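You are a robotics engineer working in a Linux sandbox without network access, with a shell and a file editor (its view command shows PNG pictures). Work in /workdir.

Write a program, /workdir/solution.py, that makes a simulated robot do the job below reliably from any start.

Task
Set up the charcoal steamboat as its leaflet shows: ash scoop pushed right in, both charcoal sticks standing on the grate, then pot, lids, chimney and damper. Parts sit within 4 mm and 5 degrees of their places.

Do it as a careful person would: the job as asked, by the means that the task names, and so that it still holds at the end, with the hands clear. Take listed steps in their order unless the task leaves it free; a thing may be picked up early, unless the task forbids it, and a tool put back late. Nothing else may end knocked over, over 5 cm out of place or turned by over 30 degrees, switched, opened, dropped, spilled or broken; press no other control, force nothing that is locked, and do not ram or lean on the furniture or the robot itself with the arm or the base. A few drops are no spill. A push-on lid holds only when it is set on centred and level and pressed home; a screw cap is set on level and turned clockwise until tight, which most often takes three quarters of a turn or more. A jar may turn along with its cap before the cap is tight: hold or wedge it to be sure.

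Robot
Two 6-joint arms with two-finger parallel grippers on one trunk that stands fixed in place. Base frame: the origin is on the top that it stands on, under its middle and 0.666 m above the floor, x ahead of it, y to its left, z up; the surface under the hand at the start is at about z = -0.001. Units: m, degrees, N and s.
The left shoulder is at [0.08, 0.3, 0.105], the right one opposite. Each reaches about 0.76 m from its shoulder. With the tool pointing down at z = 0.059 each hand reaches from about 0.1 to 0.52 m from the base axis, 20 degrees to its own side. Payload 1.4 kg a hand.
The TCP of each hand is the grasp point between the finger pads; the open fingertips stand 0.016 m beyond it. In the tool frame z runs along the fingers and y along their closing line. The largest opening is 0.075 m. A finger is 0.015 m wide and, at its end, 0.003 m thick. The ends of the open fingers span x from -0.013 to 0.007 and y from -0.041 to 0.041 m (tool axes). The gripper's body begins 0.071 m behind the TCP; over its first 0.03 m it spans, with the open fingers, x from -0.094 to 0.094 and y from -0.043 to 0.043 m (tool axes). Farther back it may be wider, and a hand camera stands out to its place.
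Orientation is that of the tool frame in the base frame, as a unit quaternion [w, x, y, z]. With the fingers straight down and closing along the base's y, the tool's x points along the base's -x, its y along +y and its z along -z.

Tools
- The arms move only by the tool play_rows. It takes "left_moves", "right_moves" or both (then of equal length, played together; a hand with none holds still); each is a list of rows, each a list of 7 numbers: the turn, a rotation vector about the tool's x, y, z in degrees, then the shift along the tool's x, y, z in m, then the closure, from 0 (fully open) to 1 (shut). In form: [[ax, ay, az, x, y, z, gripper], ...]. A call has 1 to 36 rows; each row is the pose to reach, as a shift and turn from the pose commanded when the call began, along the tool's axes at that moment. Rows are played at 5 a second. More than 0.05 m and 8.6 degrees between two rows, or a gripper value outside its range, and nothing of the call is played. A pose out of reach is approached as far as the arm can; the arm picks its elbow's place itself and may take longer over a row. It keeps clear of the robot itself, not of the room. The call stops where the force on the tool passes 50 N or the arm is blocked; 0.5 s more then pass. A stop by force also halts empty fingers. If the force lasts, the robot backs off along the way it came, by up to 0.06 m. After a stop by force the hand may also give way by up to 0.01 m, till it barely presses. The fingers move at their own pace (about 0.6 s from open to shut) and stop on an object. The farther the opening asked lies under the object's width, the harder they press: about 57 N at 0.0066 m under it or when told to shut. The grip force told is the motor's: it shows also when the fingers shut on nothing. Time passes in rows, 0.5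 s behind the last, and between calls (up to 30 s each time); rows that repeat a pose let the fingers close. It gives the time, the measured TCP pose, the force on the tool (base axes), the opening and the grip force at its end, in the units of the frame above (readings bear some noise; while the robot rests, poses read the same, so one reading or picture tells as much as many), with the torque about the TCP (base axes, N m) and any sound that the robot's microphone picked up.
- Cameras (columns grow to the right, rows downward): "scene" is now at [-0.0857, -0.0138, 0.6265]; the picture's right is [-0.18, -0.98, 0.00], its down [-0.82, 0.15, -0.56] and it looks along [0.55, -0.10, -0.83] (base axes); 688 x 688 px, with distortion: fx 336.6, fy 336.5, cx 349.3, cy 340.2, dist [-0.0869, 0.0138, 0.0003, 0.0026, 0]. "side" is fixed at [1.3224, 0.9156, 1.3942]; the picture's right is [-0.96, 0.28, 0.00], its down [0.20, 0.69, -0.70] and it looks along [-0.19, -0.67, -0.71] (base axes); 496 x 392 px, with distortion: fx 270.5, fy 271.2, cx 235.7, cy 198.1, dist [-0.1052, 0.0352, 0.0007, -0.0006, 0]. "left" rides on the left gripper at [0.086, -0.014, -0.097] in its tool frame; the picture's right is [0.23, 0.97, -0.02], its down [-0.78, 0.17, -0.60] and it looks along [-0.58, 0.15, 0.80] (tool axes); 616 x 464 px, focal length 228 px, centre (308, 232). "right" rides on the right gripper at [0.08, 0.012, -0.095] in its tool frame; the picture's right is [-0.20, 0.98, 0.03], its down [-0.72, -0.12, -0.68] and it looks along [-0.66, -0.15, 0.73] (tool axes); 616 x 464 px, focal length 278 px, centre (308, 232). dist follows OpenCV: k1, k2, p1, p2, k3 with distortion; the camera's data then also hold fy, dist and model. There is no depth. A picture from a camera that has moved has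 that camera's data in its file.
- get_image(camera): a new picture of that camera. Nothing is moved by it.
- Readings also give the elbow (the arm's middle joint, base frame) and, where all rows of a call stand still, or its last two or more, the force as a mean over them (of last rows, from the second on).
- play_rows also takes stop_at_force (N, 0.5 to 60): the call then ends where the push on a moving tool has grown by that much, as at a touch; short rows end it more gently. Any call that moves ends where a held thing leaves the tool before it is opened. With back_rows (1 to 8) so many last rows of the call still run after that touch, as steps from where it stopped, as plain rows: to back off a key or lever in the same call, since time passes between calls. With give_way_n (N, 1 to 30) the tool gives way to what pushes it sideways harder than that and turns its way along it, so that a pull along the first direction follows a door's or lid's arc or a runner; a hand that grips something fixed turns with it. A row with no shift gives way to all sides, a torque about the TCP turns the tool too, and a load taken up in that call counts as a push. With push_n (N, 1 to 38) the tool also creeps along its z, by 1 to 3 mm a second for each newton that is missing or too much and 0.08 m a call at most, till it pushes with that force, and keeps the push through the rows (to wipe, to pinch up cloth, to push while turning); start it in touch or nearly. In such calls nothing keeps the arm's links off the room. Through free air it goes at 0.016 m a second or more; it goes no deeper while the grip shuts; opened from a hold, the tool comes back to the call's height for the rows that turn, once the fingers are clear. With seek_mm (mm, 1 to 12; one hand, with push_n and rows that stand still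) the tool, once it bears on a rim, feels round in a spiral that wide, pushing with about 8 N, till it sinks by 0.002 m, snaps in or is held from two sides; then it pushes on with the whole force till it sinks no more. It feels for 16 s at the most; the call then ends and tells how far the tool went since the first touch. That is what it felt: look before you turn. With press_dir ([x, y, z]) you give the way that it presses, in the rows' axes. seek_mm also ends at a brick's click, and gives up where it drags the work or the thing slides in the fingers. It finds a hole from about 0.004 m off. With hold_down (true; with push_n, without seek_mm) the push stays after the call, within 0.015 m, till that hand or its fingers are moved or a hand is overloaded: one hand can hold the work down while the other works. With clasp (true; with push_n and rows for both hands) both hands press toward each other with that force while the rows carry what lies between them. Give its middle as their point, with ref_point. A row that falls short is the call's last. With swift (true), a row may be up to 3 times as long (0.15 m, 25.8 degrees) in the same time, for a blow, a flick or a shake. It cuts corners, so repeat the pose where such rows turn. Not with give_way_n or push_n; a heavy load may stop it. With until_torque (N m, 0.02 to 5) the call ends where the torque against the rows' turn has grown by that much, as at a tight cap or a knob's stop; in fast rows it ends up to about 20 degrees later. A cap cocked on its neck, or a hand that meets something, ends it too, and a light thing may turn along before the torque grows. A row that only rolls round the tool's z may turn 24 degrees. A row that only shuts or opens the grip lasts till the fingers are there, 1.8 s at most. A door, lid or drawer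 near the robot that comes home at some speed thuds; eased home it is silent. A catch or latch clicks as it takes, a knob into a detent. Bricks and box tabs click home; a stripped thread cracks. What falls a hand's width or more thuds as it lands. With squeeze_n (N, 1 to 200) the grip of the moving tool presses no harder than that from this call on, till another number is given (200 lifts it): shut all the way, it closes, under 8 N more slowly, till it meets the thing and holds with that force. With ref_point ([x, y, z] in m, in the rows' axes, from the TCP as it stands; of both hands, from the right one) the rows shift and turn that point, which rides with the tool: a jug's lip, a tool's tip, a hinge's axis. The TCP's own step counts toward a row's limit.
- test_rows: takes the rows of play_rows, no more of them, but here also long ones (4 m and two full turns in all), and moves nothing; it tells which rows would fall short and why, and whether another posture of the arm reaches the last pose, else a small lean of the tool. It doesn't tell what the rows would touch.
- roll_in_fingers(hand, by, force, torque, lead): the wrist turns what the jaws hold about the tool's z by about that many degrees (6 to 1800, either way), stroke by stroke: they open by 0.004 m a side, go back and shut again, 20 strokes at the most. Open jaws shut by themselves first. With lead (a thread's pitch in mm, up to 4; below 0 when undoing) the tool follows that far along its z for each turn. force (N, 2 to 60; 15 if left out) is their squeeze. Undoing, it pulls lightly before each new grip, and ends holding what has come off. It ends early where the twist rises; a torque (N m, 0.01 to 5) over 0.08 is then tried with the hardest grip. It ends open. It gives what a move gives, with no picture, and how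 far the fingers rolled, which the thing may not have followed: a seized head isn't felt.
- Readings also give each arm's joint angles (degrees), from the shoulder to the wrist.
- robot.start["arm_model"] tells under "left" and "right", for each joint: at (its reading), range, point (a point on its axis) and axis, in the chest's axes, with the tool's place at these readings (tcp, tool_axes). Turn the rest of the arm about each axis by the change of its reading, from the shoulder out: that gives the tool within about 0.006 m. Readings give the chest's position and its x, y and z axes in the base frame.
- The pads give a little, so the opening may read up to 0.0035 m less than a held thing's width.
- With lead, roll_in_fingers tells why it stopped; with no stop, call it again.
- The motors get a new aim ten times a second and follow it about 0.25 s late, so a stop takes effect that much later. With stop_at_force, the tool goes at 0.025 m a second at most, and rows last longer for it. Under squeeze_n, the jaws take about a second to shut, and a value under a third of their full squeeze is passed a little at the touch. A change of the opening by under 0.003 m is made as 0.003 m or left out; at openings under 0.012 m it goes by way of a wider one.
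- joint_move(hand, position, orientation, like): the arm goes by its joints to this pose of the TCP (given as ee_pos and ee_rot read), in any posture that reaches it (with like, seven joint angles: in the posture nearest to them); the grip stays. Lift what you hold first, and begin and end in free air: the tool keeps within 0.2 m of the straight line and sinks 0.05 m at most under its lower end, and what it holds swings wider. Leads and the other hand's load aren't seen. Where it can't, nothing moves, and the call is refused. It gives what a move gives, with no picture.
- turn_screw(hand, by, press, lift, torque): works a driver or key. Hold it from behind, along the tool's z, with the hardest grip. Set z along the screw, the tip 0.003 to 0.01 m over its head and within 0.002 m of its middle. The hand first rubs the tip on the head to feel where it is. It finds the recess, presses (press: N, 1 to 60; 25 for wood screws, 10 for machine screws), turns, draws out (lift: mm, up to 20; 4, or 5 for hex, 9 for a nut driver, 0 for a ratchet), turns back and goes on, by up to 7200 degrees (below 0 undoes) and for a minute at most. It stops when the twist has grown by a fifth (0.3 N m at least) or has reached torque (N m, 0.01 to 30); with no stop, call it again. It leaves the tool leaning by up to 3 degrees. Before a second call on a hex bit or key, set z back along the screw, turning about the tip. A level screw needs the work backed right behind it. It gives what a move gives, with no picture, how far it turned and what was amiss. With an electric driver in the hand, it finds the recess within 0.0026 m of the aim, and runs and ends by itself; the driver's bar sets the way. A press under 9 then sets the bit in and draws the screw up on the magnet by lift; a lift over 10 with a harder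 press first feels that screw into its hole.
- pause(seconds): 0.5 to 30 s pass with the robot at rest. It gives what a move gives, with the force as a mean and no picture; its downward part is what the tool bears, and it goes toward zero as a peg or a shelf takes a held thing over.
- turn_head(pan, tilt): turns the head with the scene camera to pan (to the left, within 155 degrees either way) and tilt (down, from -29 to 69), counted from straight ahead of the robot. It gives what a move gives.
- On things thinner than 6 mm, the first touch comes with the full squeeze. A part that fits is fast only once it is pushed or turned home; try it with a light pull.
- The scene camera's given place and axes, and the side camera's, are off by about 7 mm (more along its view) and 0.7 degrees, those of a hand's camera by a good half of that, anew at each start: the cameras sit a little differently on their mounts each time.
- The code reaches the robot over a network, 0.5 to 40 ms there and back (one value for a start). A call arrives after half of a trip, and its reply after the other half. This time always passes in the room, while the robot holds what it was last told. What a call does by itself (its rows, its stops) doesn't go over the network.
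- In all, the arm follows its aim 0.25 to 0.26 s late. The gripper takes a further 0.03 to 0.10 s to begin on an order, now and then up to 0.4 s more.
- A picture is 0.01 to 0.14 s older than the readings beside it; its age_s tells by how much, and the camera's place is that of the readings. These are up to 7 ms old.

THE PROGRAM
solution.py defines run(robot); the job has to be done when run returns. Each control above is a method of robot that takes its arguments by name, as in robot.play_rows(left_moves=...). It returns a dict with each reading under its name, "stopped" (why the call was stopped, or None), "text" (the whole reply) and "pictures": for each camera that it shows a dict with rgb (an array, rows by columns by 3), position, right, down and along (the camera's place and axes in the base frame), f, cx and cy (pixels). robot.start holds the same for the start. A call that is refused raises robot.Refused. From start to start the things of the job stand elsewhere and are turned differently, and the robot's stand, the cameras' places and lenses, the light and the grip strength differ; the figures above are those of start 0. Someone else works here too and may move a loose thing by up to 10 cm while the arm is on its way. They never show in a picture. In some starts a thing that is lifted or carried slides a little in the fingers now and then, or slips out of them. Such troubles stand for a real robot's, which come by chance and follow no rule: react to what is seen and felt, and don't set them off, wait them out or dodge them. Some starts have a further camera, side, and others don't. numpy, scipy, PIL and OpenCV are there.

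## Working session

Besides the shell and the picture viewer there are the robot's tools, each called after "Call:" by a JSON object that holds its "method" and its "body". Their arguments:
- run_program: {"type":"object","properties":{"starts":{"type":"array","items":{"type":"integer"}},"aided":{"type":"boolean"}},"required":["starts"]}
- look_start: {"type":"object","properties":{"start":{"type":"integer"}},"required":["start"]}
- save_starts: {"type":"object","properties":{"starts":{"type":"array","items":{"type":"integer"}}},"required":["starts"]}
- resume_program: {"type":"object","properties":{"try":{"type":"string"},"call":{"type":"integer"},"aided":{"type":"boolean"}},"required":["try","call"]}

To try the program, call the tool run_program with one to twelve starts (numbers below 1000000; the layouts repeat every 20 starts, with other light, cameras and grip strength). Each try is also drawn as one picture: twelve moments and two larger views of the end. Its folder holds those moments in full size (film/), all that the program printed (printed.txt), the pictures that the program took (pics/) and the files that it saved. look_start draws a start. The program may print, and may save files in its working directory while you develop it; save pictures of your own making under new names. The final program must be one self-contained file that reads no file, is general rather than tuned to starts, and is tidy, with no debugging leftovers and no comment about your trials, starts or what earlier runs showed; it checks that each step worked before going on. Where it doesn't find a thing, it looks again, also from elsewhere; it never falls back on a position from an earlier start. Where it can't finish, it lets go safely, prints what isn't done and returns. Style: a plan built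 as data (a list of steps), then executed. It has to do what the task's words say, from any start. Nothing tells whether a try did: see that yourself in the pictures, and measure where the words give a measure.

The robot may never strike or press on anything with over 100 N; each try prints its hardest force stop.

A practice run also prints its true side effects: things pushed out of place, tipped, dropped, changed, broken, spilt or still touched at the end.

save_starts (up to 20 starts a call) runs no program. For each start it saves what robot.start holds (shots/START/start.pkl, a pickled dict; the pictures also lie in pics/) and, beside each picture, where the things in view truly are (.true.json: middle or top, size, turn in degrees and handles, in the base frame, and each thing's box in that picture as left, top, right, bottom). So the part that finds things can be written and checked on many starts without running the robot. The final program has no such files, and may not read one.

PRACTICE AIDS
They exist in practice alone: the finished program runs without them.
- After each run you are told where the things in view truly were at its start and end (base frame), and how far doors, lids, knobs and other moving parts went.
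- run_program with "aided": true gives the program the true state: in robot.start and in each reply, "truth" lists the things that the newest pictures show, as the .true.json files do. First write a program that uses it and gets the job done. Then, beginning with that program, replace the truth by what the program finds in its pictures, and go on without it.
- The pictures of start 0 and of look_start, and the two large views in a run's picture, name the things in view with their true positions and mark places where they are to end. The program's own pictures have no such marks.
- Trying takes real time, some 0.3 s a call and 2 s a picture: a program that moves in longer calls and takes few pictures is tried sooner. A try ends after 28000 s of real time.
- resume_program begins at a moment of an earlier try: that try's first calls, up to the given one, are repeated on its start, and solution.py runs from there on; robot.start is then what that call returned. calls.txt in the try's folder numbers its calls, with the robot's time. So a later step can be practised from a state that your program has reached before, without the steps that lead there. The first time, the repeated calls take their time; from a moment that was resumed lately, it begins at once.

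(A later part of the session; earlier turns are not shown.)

View /workdir/v/m0.png

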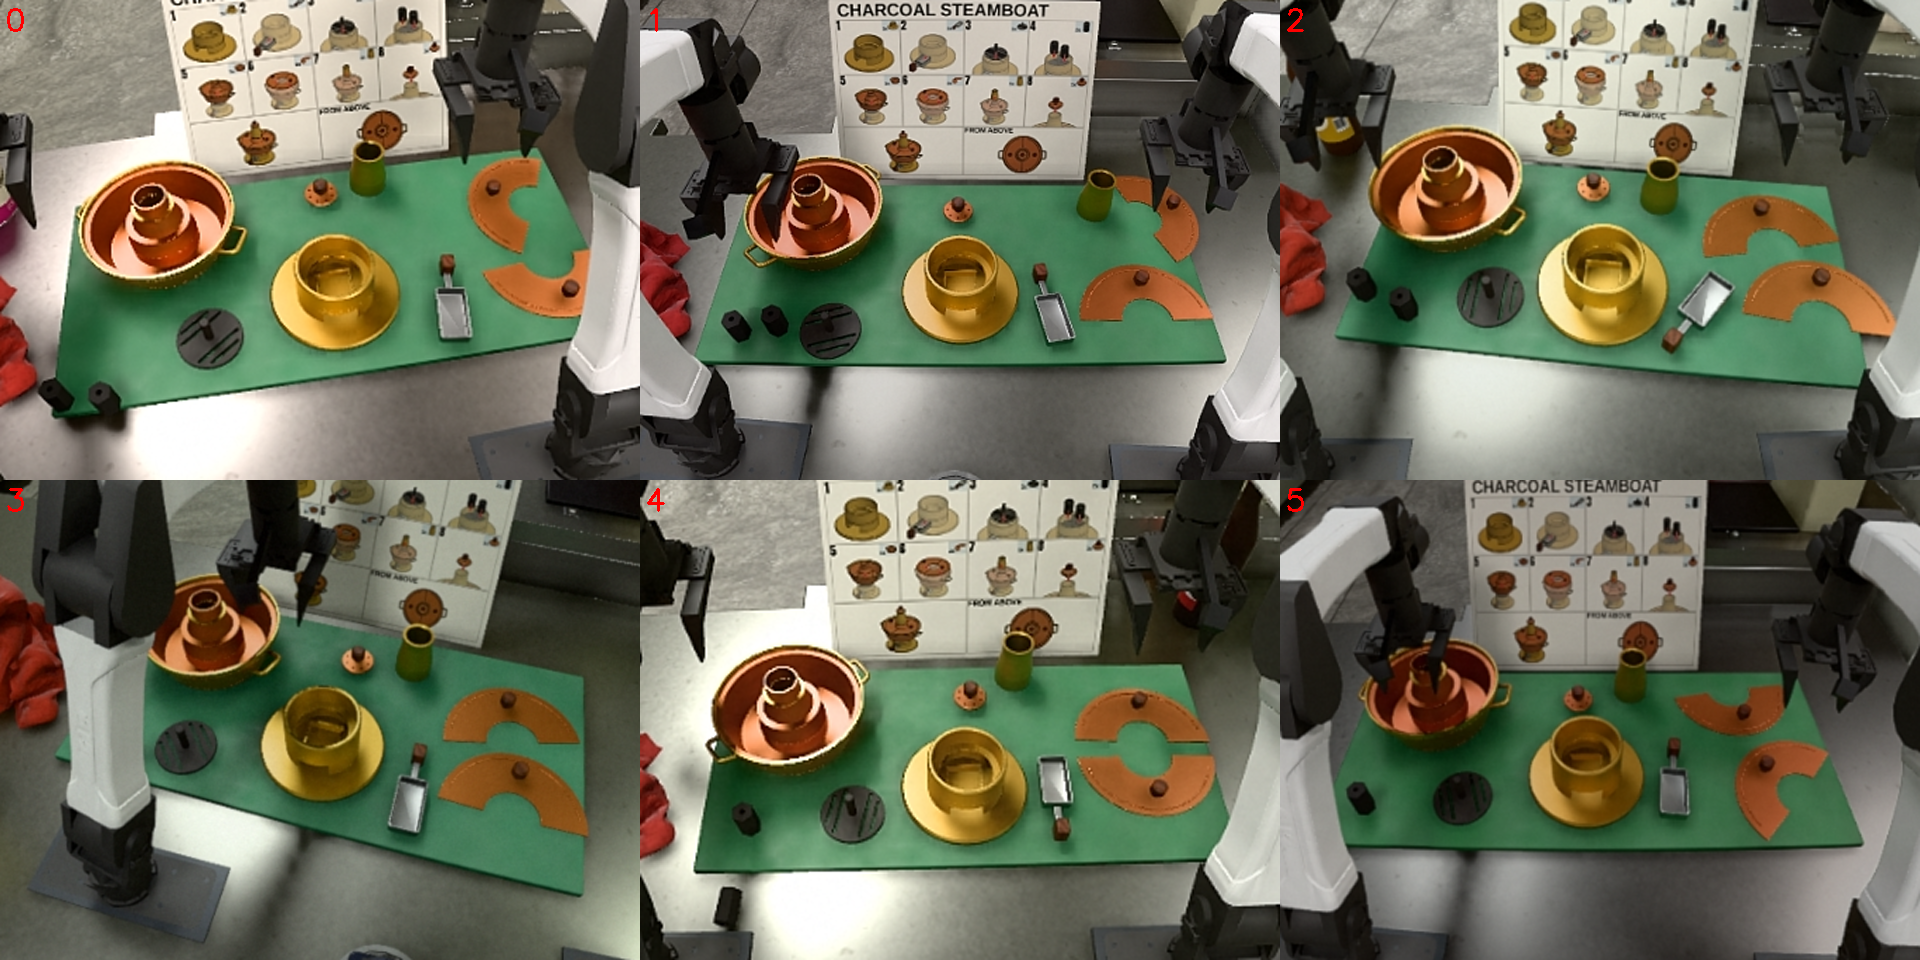

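View /workdir/v/m1.png

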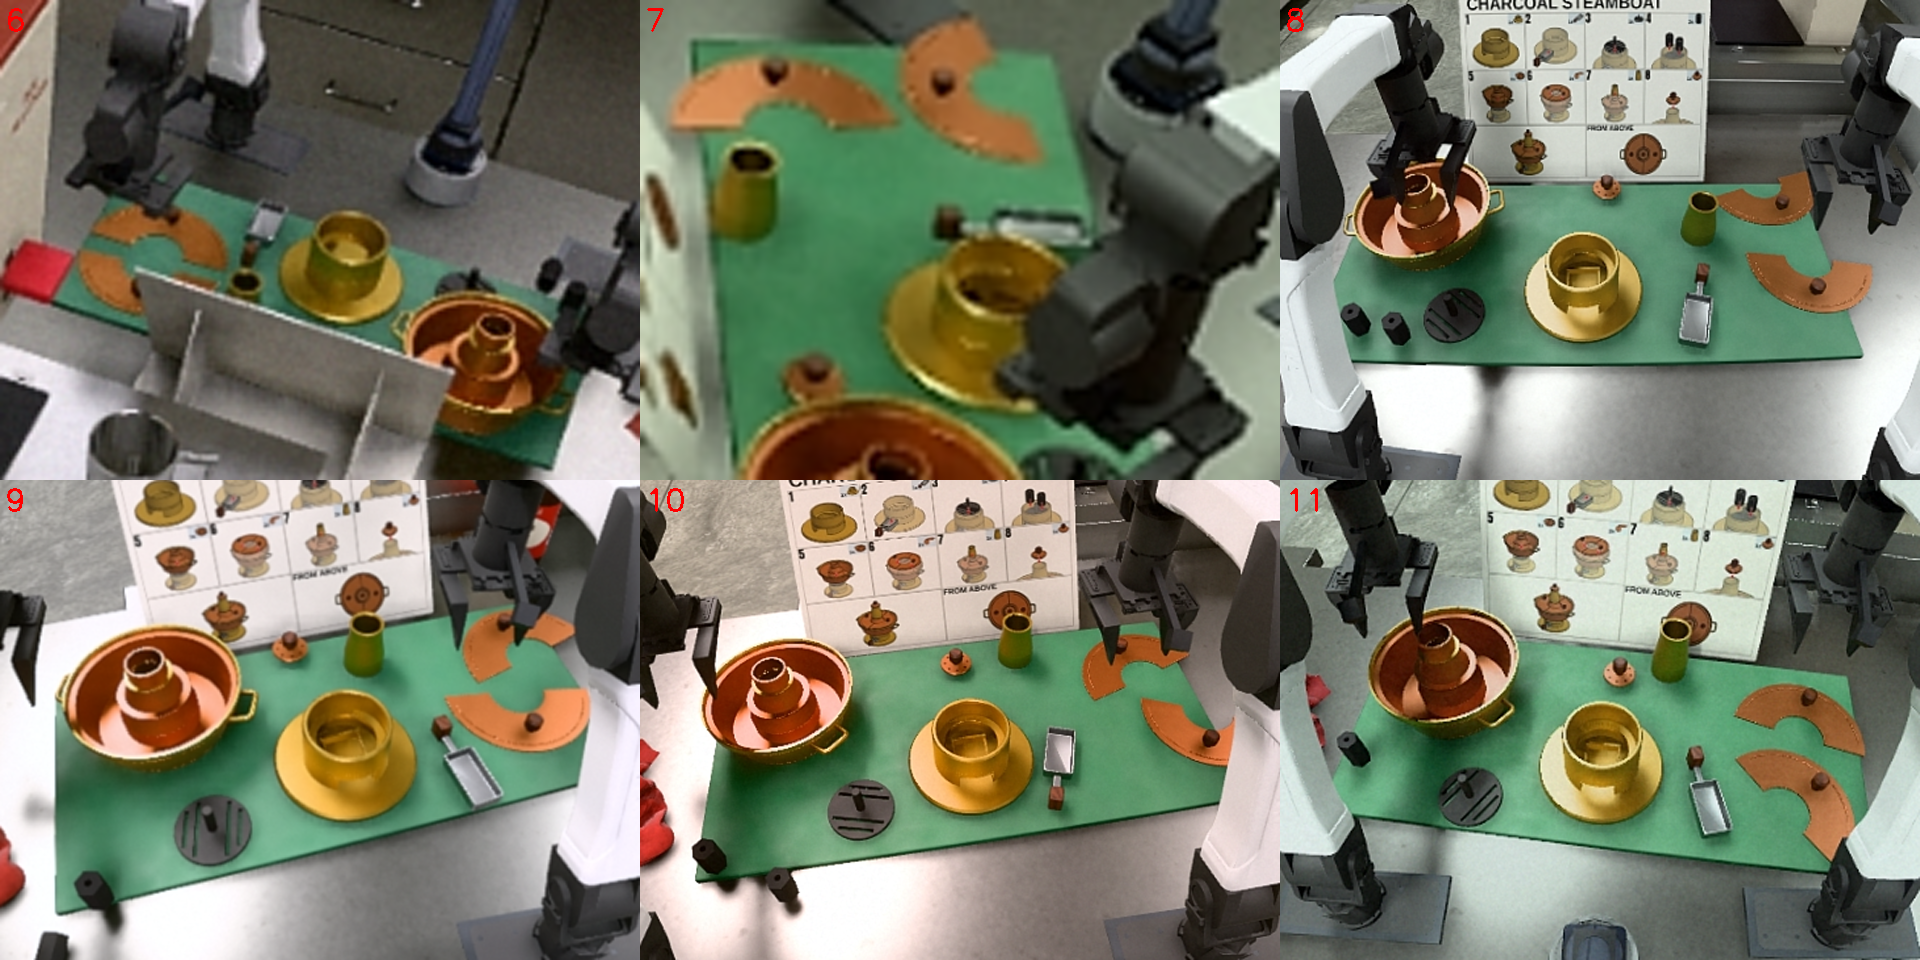

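View /workdir/v/m2.png

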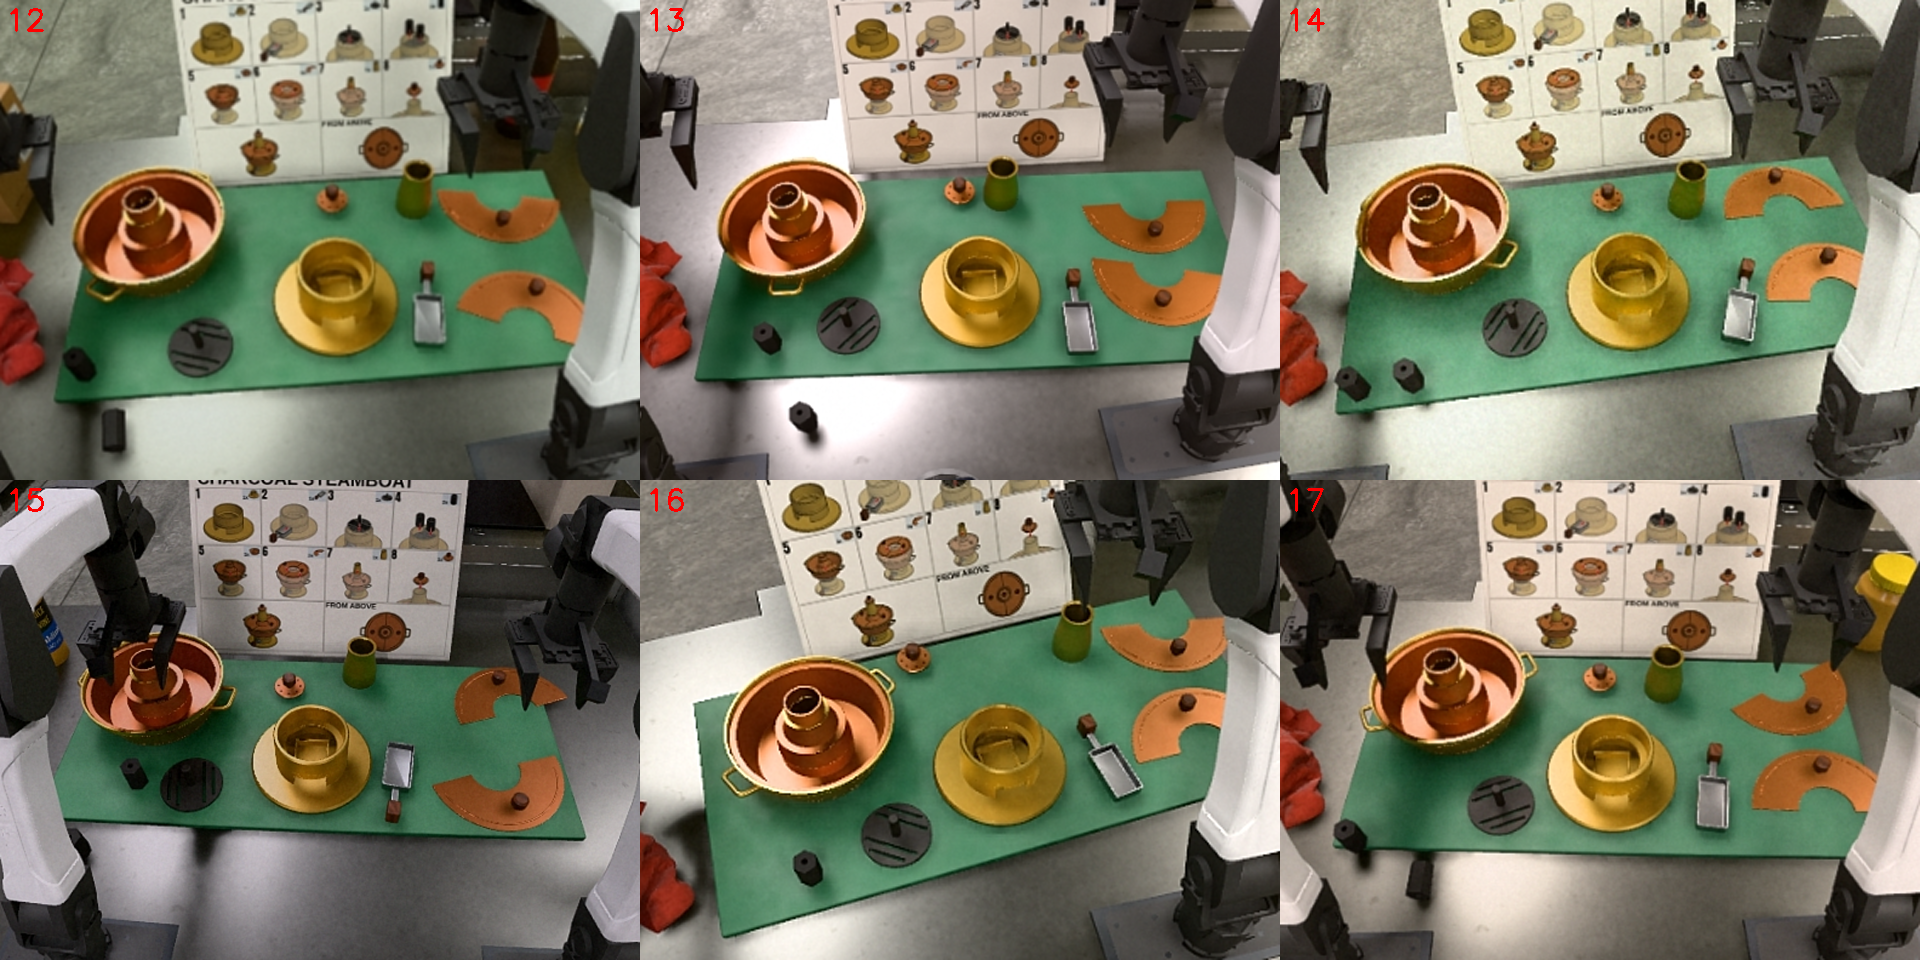

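```bash
cd /workdir; python3 - <<'E'
import json,pickle,cv2,numpy as np
rows=[]
for s in (6,7,18):
    d=pickle.load(open(f'shots/{s}/start.pkl','rb'))
    print(s); print(d['text'])
    for c,p in d['pictures'].items(): print(c,{a:(b if a!='rgb' else b.shape) for a,b in p.items() if a in('position','along','f','rgb','dist','model')})
    ims=[cv2.imread(f'shots/{s}/pics/000_{c}.png') for c in ('scene','side')]
    ims=[cv2.resize(i,(640,480)) for i in ims]
    rows.append(np.vstack(ims))
cv2.imwrite('v/a.png',np.hstack(rows))
from scipy.spatial.transform import Rotation as R
for s in range(20):
    d=pickle.load(open(f'shots/{s}/start.pkl','rb'))
    o=f'{s} '
    for h in ('left','right'):
        q=d[h+'_ee_rot']; Rm=R.from_quat(q[1:]+q[:1]).as_matrix(); p=d['pictures'][h]
        o+=f"{np.round(d[h+'_ee_pos'],3)} {np.round(Rm.T@(p['position']-d[h+'_ee_pos']),3)} {np.round(Rm.T@p['along'],2)} {p['rgb'].shape[:2]} {p.get('dist')} | "
    print(o, d['chest position'], d['arm_model']['left']['point'][0])
E
```

```text
6
clock: 0.0
left_ee_pos: [0.3963, 0.2969, 0.1321]
left_ee_rot: [-0.003, -0.002, 1.0, -0.003]
left_ft_force: [-1.4, -0.5, -0.2]
left_moment: [0.02, -0.03, 0.03]
left_opening: 0.075
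left_gripper_force: 0.1
left_joint angles: [0.3, 24.9, 0.0, 72.6, 82.9, 89.7, 0.5]
left_elbow: [0.1911, 0.2989, 0.3441]
right_ee_pos: [0.3977, -0.2974, 0.1309]
right_ee_rot: [0.0, 0.003, 1.0, 0.003]
right_ft_force: [-0.5, 0.9, -0.7]
right_moment: [0.01, -0.01, 0.02]
right_opening: 0.075
right_gripper_force: 0.0
right_joint angles: [0.3, 24.9, 0.0, 72.8, 82.3, 89.7, 0.5]
right_elbow: [0.1911, -0.2989, 0.3451]
chest position: [-0.0002, -0.0001, 0.1049]
chest axes: [[1.0, 0.0, 0.0], [0.0, 1.0, 0.0], [0.0, 0.0, 1.0]]
scene {'position': array([1.906 , 0.2729, 1.444 ]), 'along': array([-0.4244, -0.2309, -0.8755]), 'f': 484.3, 'dist': array([-0.0713,  0.0113, -0.0005,  0.0007,  0.    ]), 'model': 'radial', 'rgb': (688, 688, 3)}
right {'position': array([ 0.3159, -0.2806,  0.2265]), 'along': array([ 0.6806, -0.0837, -0.7279]), 'f': 264.3, 'rgb': (464, 616, 3)}
left {'position': array([0.3132, 0.2801, 0.2249]), 'along': array([ 0.5891,  0.1734, -0.7893]), 'f': 248.2, 'rgb': (464, 616, 3)}
side {'position': array([-0.3863, -1.7808,  0.5953]), 'along': array([ 0.3298,  0.9139, -0.2366]), 'f': 494.0, 'dist': array([-0.08  ,  0.018 , -0.0007, -0.    ,  0.    ]), 'model': 'radial', 'rgb': (392, 496, 3)}
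7
clock: 0.0
left_ee_pos: [0.3986, 0.2974, 0.1314]
left_ee_rot: [0.002, -0.002, 1.0, -0.003]
left_ft_force: [-1.3, -0.6, -1.1]
left_moment: [-0.02, -0.03, -0.02]
left_opening: 0.0751
left_gripper_force: 0.1
left_joint angles: [0.2, 24.8, 0.0, 72.7, 82.2, 89.7, 0.4]
left_elbow: [0.191, 0.2991, 0.3451]
right_ee_pos: [0.3066, -0.2976, 0.1305]
right_ee_rot: [-0.001, 0.003, 1.0, 0.003]
right_ft_force: [-0.8, 0.5, -0.2]
right_moment: [0.02, 0.0, -0.03]
right_opening: 0.0751
right_gripper_force: 0.1
right_joint angles: [0.3, 4.1, 0.0, 99.1, 76.9, 89.7, 0.6]
right_elbow: [0.0991, -0.3001, 0.3678]
chest position: [0.0001, -0.0002, 0.1051]
chest axes: [[1.0, 0.0, 0.0], [0.0, 1.0, 0.0], [0.0, 0.0, 1.0]]
scene {'position': array([1.5859, 0.9535, 1.4172]), 'along': array([-0.4266, -0.6081, -0.6695]), 'f': 476.4, 'dist': array([-0.0553,  0.0085,  0.0008,  0.0005,  0.    ]), 'model': 'radial', 'rgb': (688, 688, 3)}
right {'position': array([ 0.2217, -0.2778,  0.228 ]), 'along': array([ 0.6173, -0.1327, -0.7755]), 'f': 257.2, 'rgb': (464, 616, 3)}
left {'position': array([0.315 , 0.2783, 0.2258]), 'along': array([ 0.6411,  0.2002, -0.7409]), 'f': 264.4, 'rgb': (464, 616, 3)}
side {'position': array([-0.9944, -0.6179,  0.65  ]), 'along': array([ 0.8195,  0.467 , -0.3321]), 'f': 503.9, 'dist': array([-0.1126,  0.0468,  0.0006, -0.0012,  0.    ]), 'model': 'radial', 'rgb': (392, 496, 3)}
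18
clock: 0.0
left_ee_pos: [0.3977, 0.2971, 0.1319]
left_ee_rot: [0.0, -0.002, 1.0, -0.003]
left_ft_force: [-0.4, 1.0, -0.9]
left_moment: [-0.03, 0.03, -0.01]
left_opening: 0.0752
left_gripper_force: 0.0
left_joint angles: [0.3, 24.9, 0.0, 72.6, 82.5, 89.7, 0.5]
left_elbow: [0.1911, 0.299, 0.3449]
right_ee_pos: [0.3985, -0.2973, 0.131]
right_ee_rot: [0.001, 0.002, 1.0, 0.002]
right_ft_force: [-0.4, 0.7, 0.4]
right_moment: [0.0, 0.01, -0.01]
right_opening: 0.0752
right_gripper_force: 0.1
right_joint angles: [0.3, 24.9, 0.0, 72.8, 82.2, 89.8, 0.5]
right_elbow: [0.1908, -0.2989, 0.3449]
chest position: [-0.0002, -0.0, 0.1049]
chest axes: [[1.0, 0.0, 0.0], [0.0, 1.0, 0.0], [0.0, 0.0, 1.0]]
scene {'position': array([1.951 , 0.3125, 1.4011]), 'along': array([-0.4601, -0.2582, -0.8495]), 'f': 502.7, 'dist': array([-0.0775,  0.0136, -0.0008, -0.0011,  0.    ]), 'model': 'radial', 'rgb': (688, 688, 3)}
right {'position': array([ 0.316 , -0.2787,  0.228 ]), 'along': array([ 0.5957, -0.1437, -0.7903]), 'f': 245.3, 'rgb': (464, 616, 3)}
left {'position': array([0.3176, 0.2837, 0.228 ]), 'along': array([ 0.6287,  0.0784, -0.7736]), 'f': 231.4, 'rgb': (464, 616, 3)}
side {'position': array([-0.5086,  1.7486,  0.5995]), 'along': array([ 0.5503, -0.8028, -0.2293]), 'f': 494.0, 'dist': array([-0.0743,  0.0265, -0.0011,  0.001 ,  0.    ]), 'model': 'radial', 'rgb': (392, 496, 3)}
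0 [0.397 0.297 0.132] [ 0.087 -0.013 -0.097] [-0.58  0.15  0.8 ] (464, 616) None | [ 0.4   -0.297  0.131] [ 0.079  0.011 -0.095] [-0.67 -0.15  0.73] (464, 616) None |  [0.0, 0.0, 0.1051] [0.06, 0.3, -0.0409]
1 [0.307 0.297 0.132] [ 0.075 -0.02  -0.092] [-0.66  0.08  0.75] (464, 616) None | [ 0.397 -0.298  0.131] [ 0.08   0.021 -0.097] [-0.57 -0.19  0.8 ] (464, 616) None |  [-0.0001, 0.0001, 0.105] [0.06, 0.3, -0.0409]
2 [0.397 0.297 0.132] [ 0.083 -0.022 -0.093] [-0.71  0.08  0.7 ] (464, 616) None | [ 0.398 -0.297  0.131] [ 0.077  0.013 -0.094] [-0.64 -0.12  0.76] (464, 616) None |  [-0.0, 0.0, 0.1051] [0.06, 0.3, -0.0409]
3 [0.388 0.22  0.132] [ 0.084 -0.022 -0.094] [-0.64  0.09  0.76] (464, 616) None | [ 0.398 -0.298  0.131] [ 0.085  0.021 -0.097] [-0.59 -0.08  0.8 ] (464, 616) None |  [-0.0, 0.0001, 0.105] [0.06, 0.3, -0.0409]
4 [0.396 0.297 0.132] [ 0.08  -0.019 -0.092] [-0.67  0.08  0.73] (464, 616) None | [ 0.4   -0.297  0.131] [ 0.083  0.022 -0.098] [-0.66 -0.07  0.74] (464, 616) None |  [0.0, -0.0001, 0.105] [0.06, 0.3, -0.0409]
5 [0.399 0.297 0.132] [ 0.079 -0.018 -0.093] [-0.64  0.16  0.75] (464, 616) None | [ 0.399 -0.298  0.131] [ 0.084  0.012 -0.093] [-0.59 -0.15  0.79] (464, 616) None |  [-0.0001, 0.0001, 0.1051] [0.06, 0.3, -0.0409]
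6 [0.396 0.297 0.132] [ 0.084 -0.017 -0.092] [-0.59  0.18  0.78] (464, 616) None | [ 0.398 -0.297  0.131] [ 0.082  0.017 -0.095] [-0.68 -0.08  0.73] (464, 616) None |  [-0.0002, -0.0001, 0.1049] [0.06, 0.3, -0.0409]
7 [0.399 0.297 0.131] [ 0.083 -0.019 -0.095] [-0.64  0.2   0.74] (464, 616) None | [ 0.307 -0.298  0.13 ] [ 0.085  0.02  -0.097] [-0.62 -0.13  0.77] (464, 616) None |  [0.0001, -0.0002, 0.1051] [0.06, 0.3, -0.0409]
8 [0.398 0.297 0.132] [ 0.077 -0.01  -0.092] [-0.69  0.12  0.72] (464, 616) None | [ 0.398 -0.297  0.131] [ 0.076  0.021 -0.094] [-0.7  -0.11  0.7 ] (464, 616) None |  [-0.0002, 0.0001, 0.105] [0.06, 0.3, -0.0409]
9 [0.399 0.297 0.122] [ 0.08  -0.019 -0.097] [-0.69  0.13  0.71] (464, 616) None | [ 0.399 -0.298  0.131] [ 0.081  0.012 -0.095] [-0.68 -0.2   0.7 ] (464, 616) None |  [0.0002, 0.0, 0.1051] [0.06, 0.3, -0.0409]
10 [0.398 0.298 0.133] [ 0.086 -0.014 -0.096] [-0.58  0.1   0.81] (464, 616) None | [ 0.397 -0.298  0.132] [ 0.082  0.02  -0.093] [-0.66 -0.17  0.73] (464, 616) None |  [-0.0, -0.0001, 0.105] [0.06, 0.3, -0.0409]
11 [0.399 0.298 0.132] [ 0.086 -0.011 -0.096] [-0.68  0.2   0.71] (464, 616) None | [ 0.398 -0.297  0.131] [ 0.086  0.02  -0.096] [-0.6  -0.07  0.8 ] (464, 616) None |  [0.0001, -0.0001, 0.105] [0.06, 0.3, -0.0409]
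12 [0.399 0.297 0.132] [ 0.077 -0.02  -0.095] [-0.62  0.11  0.78] (464, 616) None | [ 0.399 -0.298  0.131] [ 0.082  0.017 -0.098] [-0.63 -0.08  0.77] (464, 616) None |  [0.0002, 0.0001, 0.1051] [0.06, 0.3, -0.0409]
13 [0.397 0.297 0.133] [ 0.075 -0.021 -0.093] [-0.61  0.15  0.78] (464, 616) None | [ 0.399 -0.298  0.131] [ 0.081  0.017 -0.097] [-0.66 -0.15  0.74] (464, 616) None |  [0.0001, 0.0001, 0.105] [0.06, 0.3, -0.0409]
14 [0.398 0.297 0.132] [ 0.087 -0.017 -0.095] [-0.61  0.18  0.77] (464, 616) None | [ 0.399 -0.298  0.131] [ 0.084  0.015 -0.094] [-0.58 -0.15  0.8 ] (464, 616) None |  [0.0, 0.0002, 0.105] [0.06, 0.3, -0.0409]
15 [0.398 0.298 0.133] [ 0.086 -0.013 -0.096] [-0.61  0.09  0.79] (464, 616) None | [ 0.399 -0.298  0.131] [ 0.083  0.018 -0.094] [-0.62 -0.17  0.76] (464, 616) None |  [-0.0002, -0.0, 0.1049] [0.06, 0.3, -0.0409]
16 [0.397 0.298 0.133] [ 0.079 -0.018 -0.094] [-0.66  0.09  0.74] (464, 616) None | [ 0.399 -0.298  0.131] [ 0.079  0.014 -0.097] [-0.6  -0.08  0.8 ] (464, 616) None |  [-0.0, -0.0001, 0.1048] [0.06, 0.3, -0.0409]
17 [0.398 0.297 0.123] [ 0.081 -0.013 -0.093] [-0.68  0.2   0.71] (464, 616) None | [ 0.4   -0.297  0.131] [ 0.082  0.015 -0.097] [-0.7  -0.12  0.71] (464, 616) None |  [0.0002, -0.0001, 0.105] [0.06, 0.3, -0.0409]
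18 [0.398 0.297 0.132] [ 0.08  -0.014 -0.096] [-0.63  0.08  0.77] (464, 616) None | [ 0.398 -0.297  0.131] [ 0.082  0.019 -0.097] [-0.59 -0.14  0.79] (464, 616) None |  [-0.0002, -0.0, 0.1049] [0.06, 0.3, -0.0409]
19 [0.4   0.297 0.116] [ 0.078 -0.017 -0.093] [-0.65  0.19  0.73] (464, 616) None | [ 0.397 -0.297  0.131] [ 0.081  0.017 -0.093] [-0.68 -0.17  0.71] (464, 616) None |  [0.0, 0.0, 0.1051] [0.06, 0.3, -0.0409]
```

View /workdir/v/a.png

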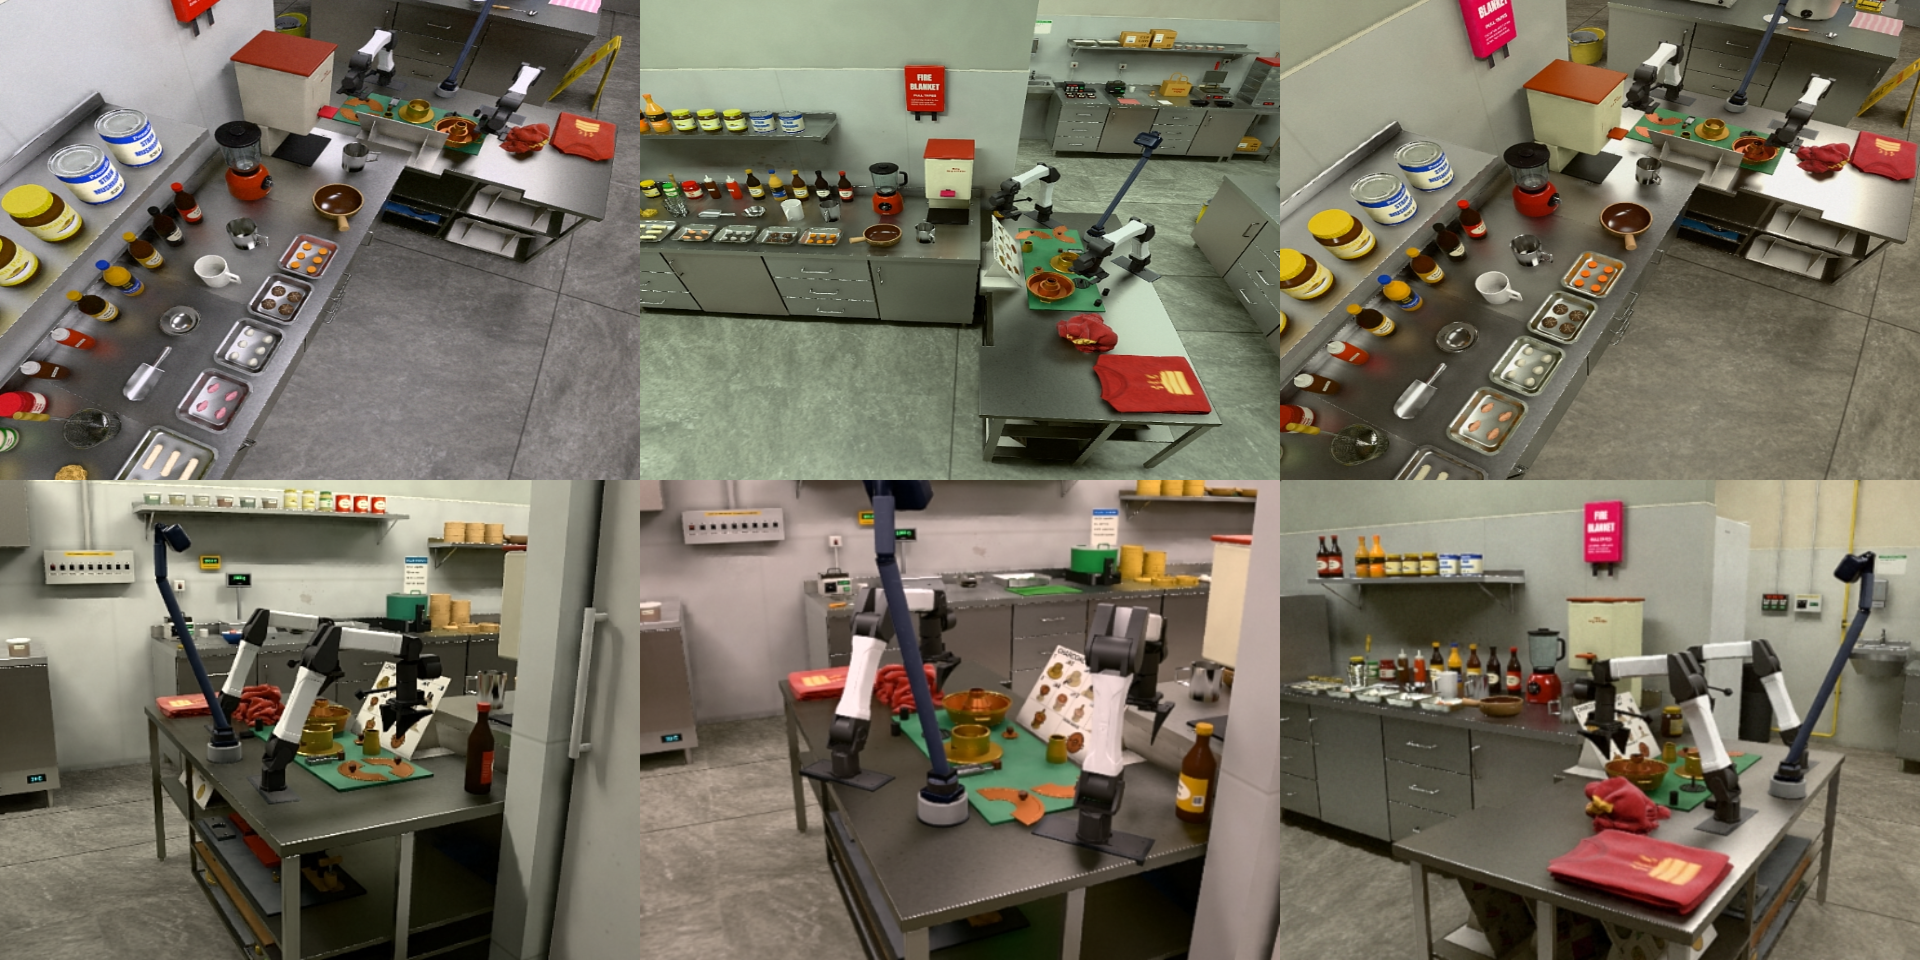

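```bash
cd /workdir; mkdir -p src; cat > src/kin0.py <<'E'
import numpy as np, cv2, pickle, time
from scipy.spatial.transform import Rotation as Rot
def rotv(v): return cv2.Rodrigues(np.asarray(v,float))[0]
def logr(R): return Rot.from_matrix(R).as_rotvec()
def pose(R,p):
    T=np.eye(4); T[:3,:3]=R; T[:3,3]=p; return T
def inv(T): return pose(T[:3,:3].T,-T[:3,:3].T@T[:3,3])
def rz(a): return rotv([0,0,a])
def ry(a): return rotv([0,a,0])
DOWN=np.diag([-1.,1,-1])
J=[0,1,3,4,5,6]
class Chain:
    def __init__(s,model,chest):
        s.at=np.radians(model['at'])[J]; s.lim=np.radians(model['range'])[J]
        s.pt=np.array(model['point'])[J]+chest; s.ax=np.array(model['axis'])[J]
        s.ax/=np.linalg.norm(s.ax,axis=1)[:,None]
        s.T0=pose(Rot.from_matrix(np.array(model['tool_axes']).T).as_matrix(),np.array(model['tcp'])+chest)
    def fk(s,q,full=False):
        T=np.eye(4); A=[];P=[]
        for i in range(6):
            A.append(T[:3,:3]@s.ax[i]); P.append(T[:3,:3]@s.pt[i]+T[:3,3])
            R=rotv(s.ax[i]*(q[i]-s.at[i])); T=T@pose(R,s.pt[i]-R@s.pt[i])
        T=T@s.T0
        return (T,np.array(A),np.array(P)) if full else T
    def ik(s,T,q0):
        q=np.array(q0,float)
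        for _ in range(60):
            F,A,P=s.fk(q,True)
            e=np.r_[T[:3,3]-F[:3,3],0.2*logr(T[:3,:3]@F[:3,:3].T)]
            if np.linalg.norm(e)<1e-5: break
            Jm=np.vstack([np.cross(A,F[:3,3]-P).T,0.2*A.T])
            d=np.linalg.solve(Jm.T@Jm+1e-5*np.eye(6),Jm.T@e)
            q=np.clip(q+d*min(1,0.4/np.abs(d).max()),s.lim[:,0],s.lim[:,1])
        return q,np.linalg.norm(e)
def readpose(r,h):
    q=list(r[h+'_ee_rot']); return pose(Rot.from_quat(q[1:]+q[:1]).as_matrix(),r[h+'_ee_pos'])
def readq(r,h): return np.radians(r[h+'_joint angles'])[J]
def toolR(az,tilt,roll):
    return rz(np.radians(az))@ry(-np.radians(tilt))@rz(np.radians(roll))@DOWN
class Arm:
    def __init__(s,robot,h):
        s.robot=robot; s.h=h; st=robot.start
        s.ch=Chain(st['arm_model'][h],np.array(st['chest position']))
        s.cmd=readpose(st,h); s.q=readq(st,h); s.g=0.; s.last=st
    def az(s,p): return np.degrees(np.arctan2(p[1]-s.ch.pt[0][1],p[0]-s.ch.pt[0][0]))
    def play(s,Ts,gs=None,**kw):
        for k in range(0,len(Ts),36):
            rows=[]
            for i,T in enumerate(Ts[k:k+36]):
                D=inv(s.cmd)@T
                rows.append([*map(float,np.degrees(logr(D[:3,:3]))),*map(float,D[:3,3]),float(s.g)])
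            r=s.robot.play_rows(**{s.h+'_moves':rows},**kw)
            s.cmd=T; s.last=r; s.q=readq(r,s.h)
            if r['stopped']:
                s.cmd=readpose(r,s.h); break
        return r
    def line(s,T,v=0.025,w=6,**kw):
        D=inv(s.cmd)@T; a=logr(D[:3,:3])
        n=int(max(1,np.ceil(np.linalg.norm(D[:3,3])/v),np.ceil(np.degrees(np.linalg.norm(a))/w)))
        return s.play([s.cmd@pose(rotv(a*t),D[:3,3]*t) for t in np.arange(1,n+1)/n],**kw)
    def go(s,p,tilt=0,roll=0,daz=0,**kw):
        T=pose(toolR(s.az(p)+daz,tilt,roll),p)
        q,e=s.ch.ik(T,s.q)
        if e>1e-3: print('unreachable',p,tilt,roll,e); return None
        return s.line(T,**kw)
E
cat > src/e1.py <<'E'
def run(robot):
    L=Arm(robot,'left'); R=Arm(robot,'right')
    log=[]
    print([a for a in dir(robot) if not a.startswith('_')])
    def strip(r):
        return r
    def shot(a,r):
        t=time.time(); im=robot.get_image(camera=a.h); 
        if not log: print(im['text'],list(im))
        log.append(dict(h=a.h,cmd=a.cmd.copy(),r={k:v for k,v in r.items() if k!='pictures'},im=im))
        M=readpose(r,a.h)
        print(len(log)-1,a.h,np.round(a.cmd[:3,3],3),'dp',np.round((M[:3,3]-a.cmd[:3,3])*1000,1),'dr',np.round(np.degrees(logr(M[:3,:3]@a.cmd[:3,:3].T)),2),r[a.h+'_ft_force'],r['stopped'],list(r.get('pictures',{})),r['clock'],round(time.time()-t,1))
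    first=True
    for a,p,t,ro,da in [
      (L,[0.33,0.28,0.22],15,0,0),(L,[0.30,0.15,0.17],0,0,0),(L,[0.25,0.10,0.10],0,0,0),(L,[0.22,0.2,0.10],0,0,0),(L,[0.22,0.2,0.10],0,70,0),(L,[0.22,0.2,0.12],-20,-70,0),
      (L,[0.30,0.15,0.17],0,0,0),(L,[0.42,0.13,0.15],0,0,0),(L,[0.42,0.13,0.15],0,80,0),(L,[0.42,0.13,0.15],0,-80,0),(L,[0.33,0.3,0.22],15,0,0),
      (R,[0.33,-0.28,0.22],15,0,0),(R,[0.3,-0.2,0.17],0,0,0),(R,[0.3,-0.21,0.08],0,0,0),(R,[0.27,-0.21,0.08],0,80,0),(R,[0.3,-0.1,0.13],0,0,0),(R,[0.25,-0.08,0.11],0,-50,0),(R,[0.2,-0.08,0.05],0,-57,0),(R,[0.22,-0.08,0.13],0,-50,0),
      (R,[0.45,-0.12,0.11],0,-20,0),(R,[0.48,-0.12,0.16],25,0,-22),(R,[0.52,-0.2,0.14],15,0,-12),(R,[0.52,-0.11,0.14],15,0,-22),(R,[0.52,-0.02,0.15],15,0,-30),(R,[0.4,-0.2,0.16],10,0,0),(R,[0.42,-0.33,0.08],0,-60,0),(R,[0.27,-0.35,0.08],0,0,0),
      ]:
        t0=time.time()
        r=a.go(p,t,ro,da)
        if r is None: continue
        if first: print(r['text'],time.time()-t0,list(r)); first=False
        shot(a,r)
    print(robot.test_rows(right_moves=[[0,0,0,0,0,-0.2,0],[0,0,0,0.2,0,0,0]]))
    pickle.dump((robot.start,log),open('log.pkl','wb'))
E
cat src/kin0.py src/e1.py > solution.py
```

```text
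(no output)
```

Call:
{"method": "run_program", "body": {"starts": [0], "aided": true}}

```text
start 0: the program ran to its end; ended at 39 s after 39 calls; force stops 0; side effects: none; picture: runs/002_start0/film.png
truly, at the start (base frame, m): ash scoop middle [0.269, -0.216, 0.022], turned 79.0 degrees; fire grate middle [0.273, 0.08, 0.03], turned -53.0 degrees; charcoal stick middle [0.209, 0.199, 0.029], turned -32.0 degrees; charcoal stick middle [0.223, 0.254, 0.029], turned 128.0 degrees; steamboat pot middle [0.429, 0.127, 0.058], turned 64.0 degrees; half lid middle [0.423, -0.338, 0.021], turned 150.0 degrees; half lid middle [0.264, -0.363, 0.021], turned -88.0 degrees; chimney middle [0.484, -0.158, 0.042], turned 32.0 degrees; damper middle [0.471, -0.089, 0.025], turned 153.0 degrees; staff t-shirt middle [0.323, 0.432, 0.04], its own corners (two of the hem, then the upper outer ends) [[0.231, 0.425, 0.003], [0.333, 0.45, 0.001], [0.242, 0.309, 0.01], [0.257, 0.491, 0.0]], the middle of its top edge [0.428, 0.397, 0.004], 12% lying open; food tin middle [0.561, 0.398, 0.055], turned -12.0 degrees; steamboat board middle [0.358, -0.08, 0.005], turned -91.0 degrees; steamboat stand middle [0.307, -0.079, 0.042], turned -91.0 degrees; steamboat leaflet middle [0.627, -0.106, 0.113], turned -92.0 degrees; vacuum flask middle [0.064, -0.526, 0.126], turned 125.0 degrees
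truly, at the end (base frame, m): ash scoop middle [0.269, -0.216, 0.022], turned 79.0 degrees; fire grate middle [0.273, 0.08, 0.03], turned -53.0 degrees; charcoal stick middle [0.209, 0.199, 0.029], turned -32.0 degrees; charcoal stick middle [0.223, 0.254, 0.029], turned 128.0 degrees; steamboat pot middle [0.429, 0.127, 0.058], turned 64.0 degrees; half lid middle [0.423, -0.338, 0.021], turned 150.0 degrees; half lid middle [0.264, -0.363, 0.021], turned -88.0 degrees; chimney middle [0.484, -0.158, 0.042], turned 32.0 degrees; damper middle [0.471, -0.089, 0.025], turned 153.0 degrees; staff t-shirt middle [0.323, 0.432, 0.04], its own corners (two of the hem, then the upper outer ends) [[0.231, 0.425, 0.003], [0.333, 0.45, 0.001], [0.242, 0.309, 0.01], [0.257, 0.491, 0.0]], the middle of its top edge [0.428, 0.397, 0.004], 12% lying open; steamboat stand middle [0.307, -0.079, 0.042], turned -91.0 degrees; vacuum flask middle [0.064, -0.526, 0.126], turned 125.0 degrees; steamboat board middle [0.358, -0.08, 0.005], turned -91.0 degrees; food tin middle [0.561, 0.398, 0.055], turned -12.0 degrees; steamboat leaflet middle [0.627, -0.106, 0.113], turned -92.0 degrees
1: joint 4 at its end (1 is at the shoulder); short by 0.101 m and 0.0 degrees; no clear posture reaches the last pose from here)', 'truth': [{'name': 'ash scoop', 'centre': [0.269, -0.216, 0.022], 'size': [0.036, 0.115, 0.024], 'yaw': 79.0, 'tilt': 0, 'foot_top_z': [0.01, 0.034]}, {'name': 'fire grate', 'centre': [0.273, 0.08, 0.03], 'size': [0.081, 0.081, 0.04], 'yaw': -53.0, 'tilt': 0, 'foot_top_z': [0.01, 0.05]}, {'name': 'charcoal stick', 'centre': [0.209, 0.199, 0.029], 'size': [0.024, 0.027, 0.037], 'yaw': -32.0, 'tilt': 0, 'foot_top_z': [0.01, 0.047]}, {'name': 'charcoal stick', 'centre': [0.223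, 0.254, 0.029], 'size': [0.024, 0.027, 0.037], 'yaw': 128.0, 'tilt': 0, 'foot_top_z': [0.01, 0.047]}, {'name': 'steamboat pot', 'centre': [0.429, 0.127, 0.058], 'size': [0.237, 0.195, 0.095], 'yaw': 64.0, 'tilt': 0, 'foot_top_z': [0.01, 0.105]}, {'name': 'half lid', 'centre': [0.423, -0.338, 0.021], 'size': [0.184, 0.091, 0.023], 'yaw': 150.0, 'tilt': 0, 'foot_top_z': [0.01, 0.033]}, {'name': 'half lid', 'centre': [0.264, -0.363, 0.021], 'size': [0.184, 0.091, 0.023], 'yaw': -88.0, 'tilt': 0, 'foot_top_z': [0.01, 0.033]}, {'name': 'chimney', 'centre': [0.484, -0.158, 0.042], 'size': [0.051, 0.051, 0.063], 'yaw': 32.0, 'tilt': 0, 'foot_top_z': [0.01, 0.073]}, {'name': 'damper', 'centre': [0.471, -0.089, 0.025], 'size': [0.046, 0.046, 0.03], 'yaw': 153.0, 'tilt': 0, 'foot_top_z': [0.01, 0.04]}, {'name': 'staff t-shirt', 'centre': [0.323, 0.432, 0.04], 'corners': [[0.401, 0.332, 0.001], [0.386, 0.504, 0.051], [0.237, 0.502, 0.002], [0.258, 0.291, 0.006]], 'top_z': 0.13, 'own_corners': [[0.231, 0.425, 0.003], [0.333, 0.45, 0.001], [0.242, 0.309, 0.01], [0.257, 0.491, 0.0]], 'lies_open': 0.12, 'neck': [0.428, 0.397, 0.004]}, {'name': 'steamboat stand', 'centre': [0.307, -0.079, 0.042], 'size': [0.161, 0.161, 0.064], 'yaw': -91.0, 'tilt': 0, 'foot_top_z': [0.01, 0.074]}, {'name': 'vacuum flask', 'centre': [0.064, -0.526, 0.126], 'size': [0.073, 0.073, 0.254], 'yaw': 125.0, 'tilt': 0, 'foot_top_z': [-0.001, 0.254]}, {'name': 'steamboat board', 'centre': [0.358, -0.08, 0.005], 'size': [0.689, 0.32, 0.011], 'yaw': -91.0, 'tilt': 0, 'foot_top_z': [-0.001, 0.01]}, {'name': 'food tin', 'centre': [0.561, 0.398, 0.055], 'size': [0.096, 0.096, 0.11], 'yaw': -12.0, 'tilt': 0, 'foot_top_z': [-0.001, 0.11]}, {'name': 'steamboat leaflet', 'centre': [0.627, -0.106, 0.113], 'size': [0.383,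 0.171, 0.226], 'yaw': -92.0, 'tilt': 0, 'foot_top_z': [-0.001, 0.226]}], 'pictures': {}}
```

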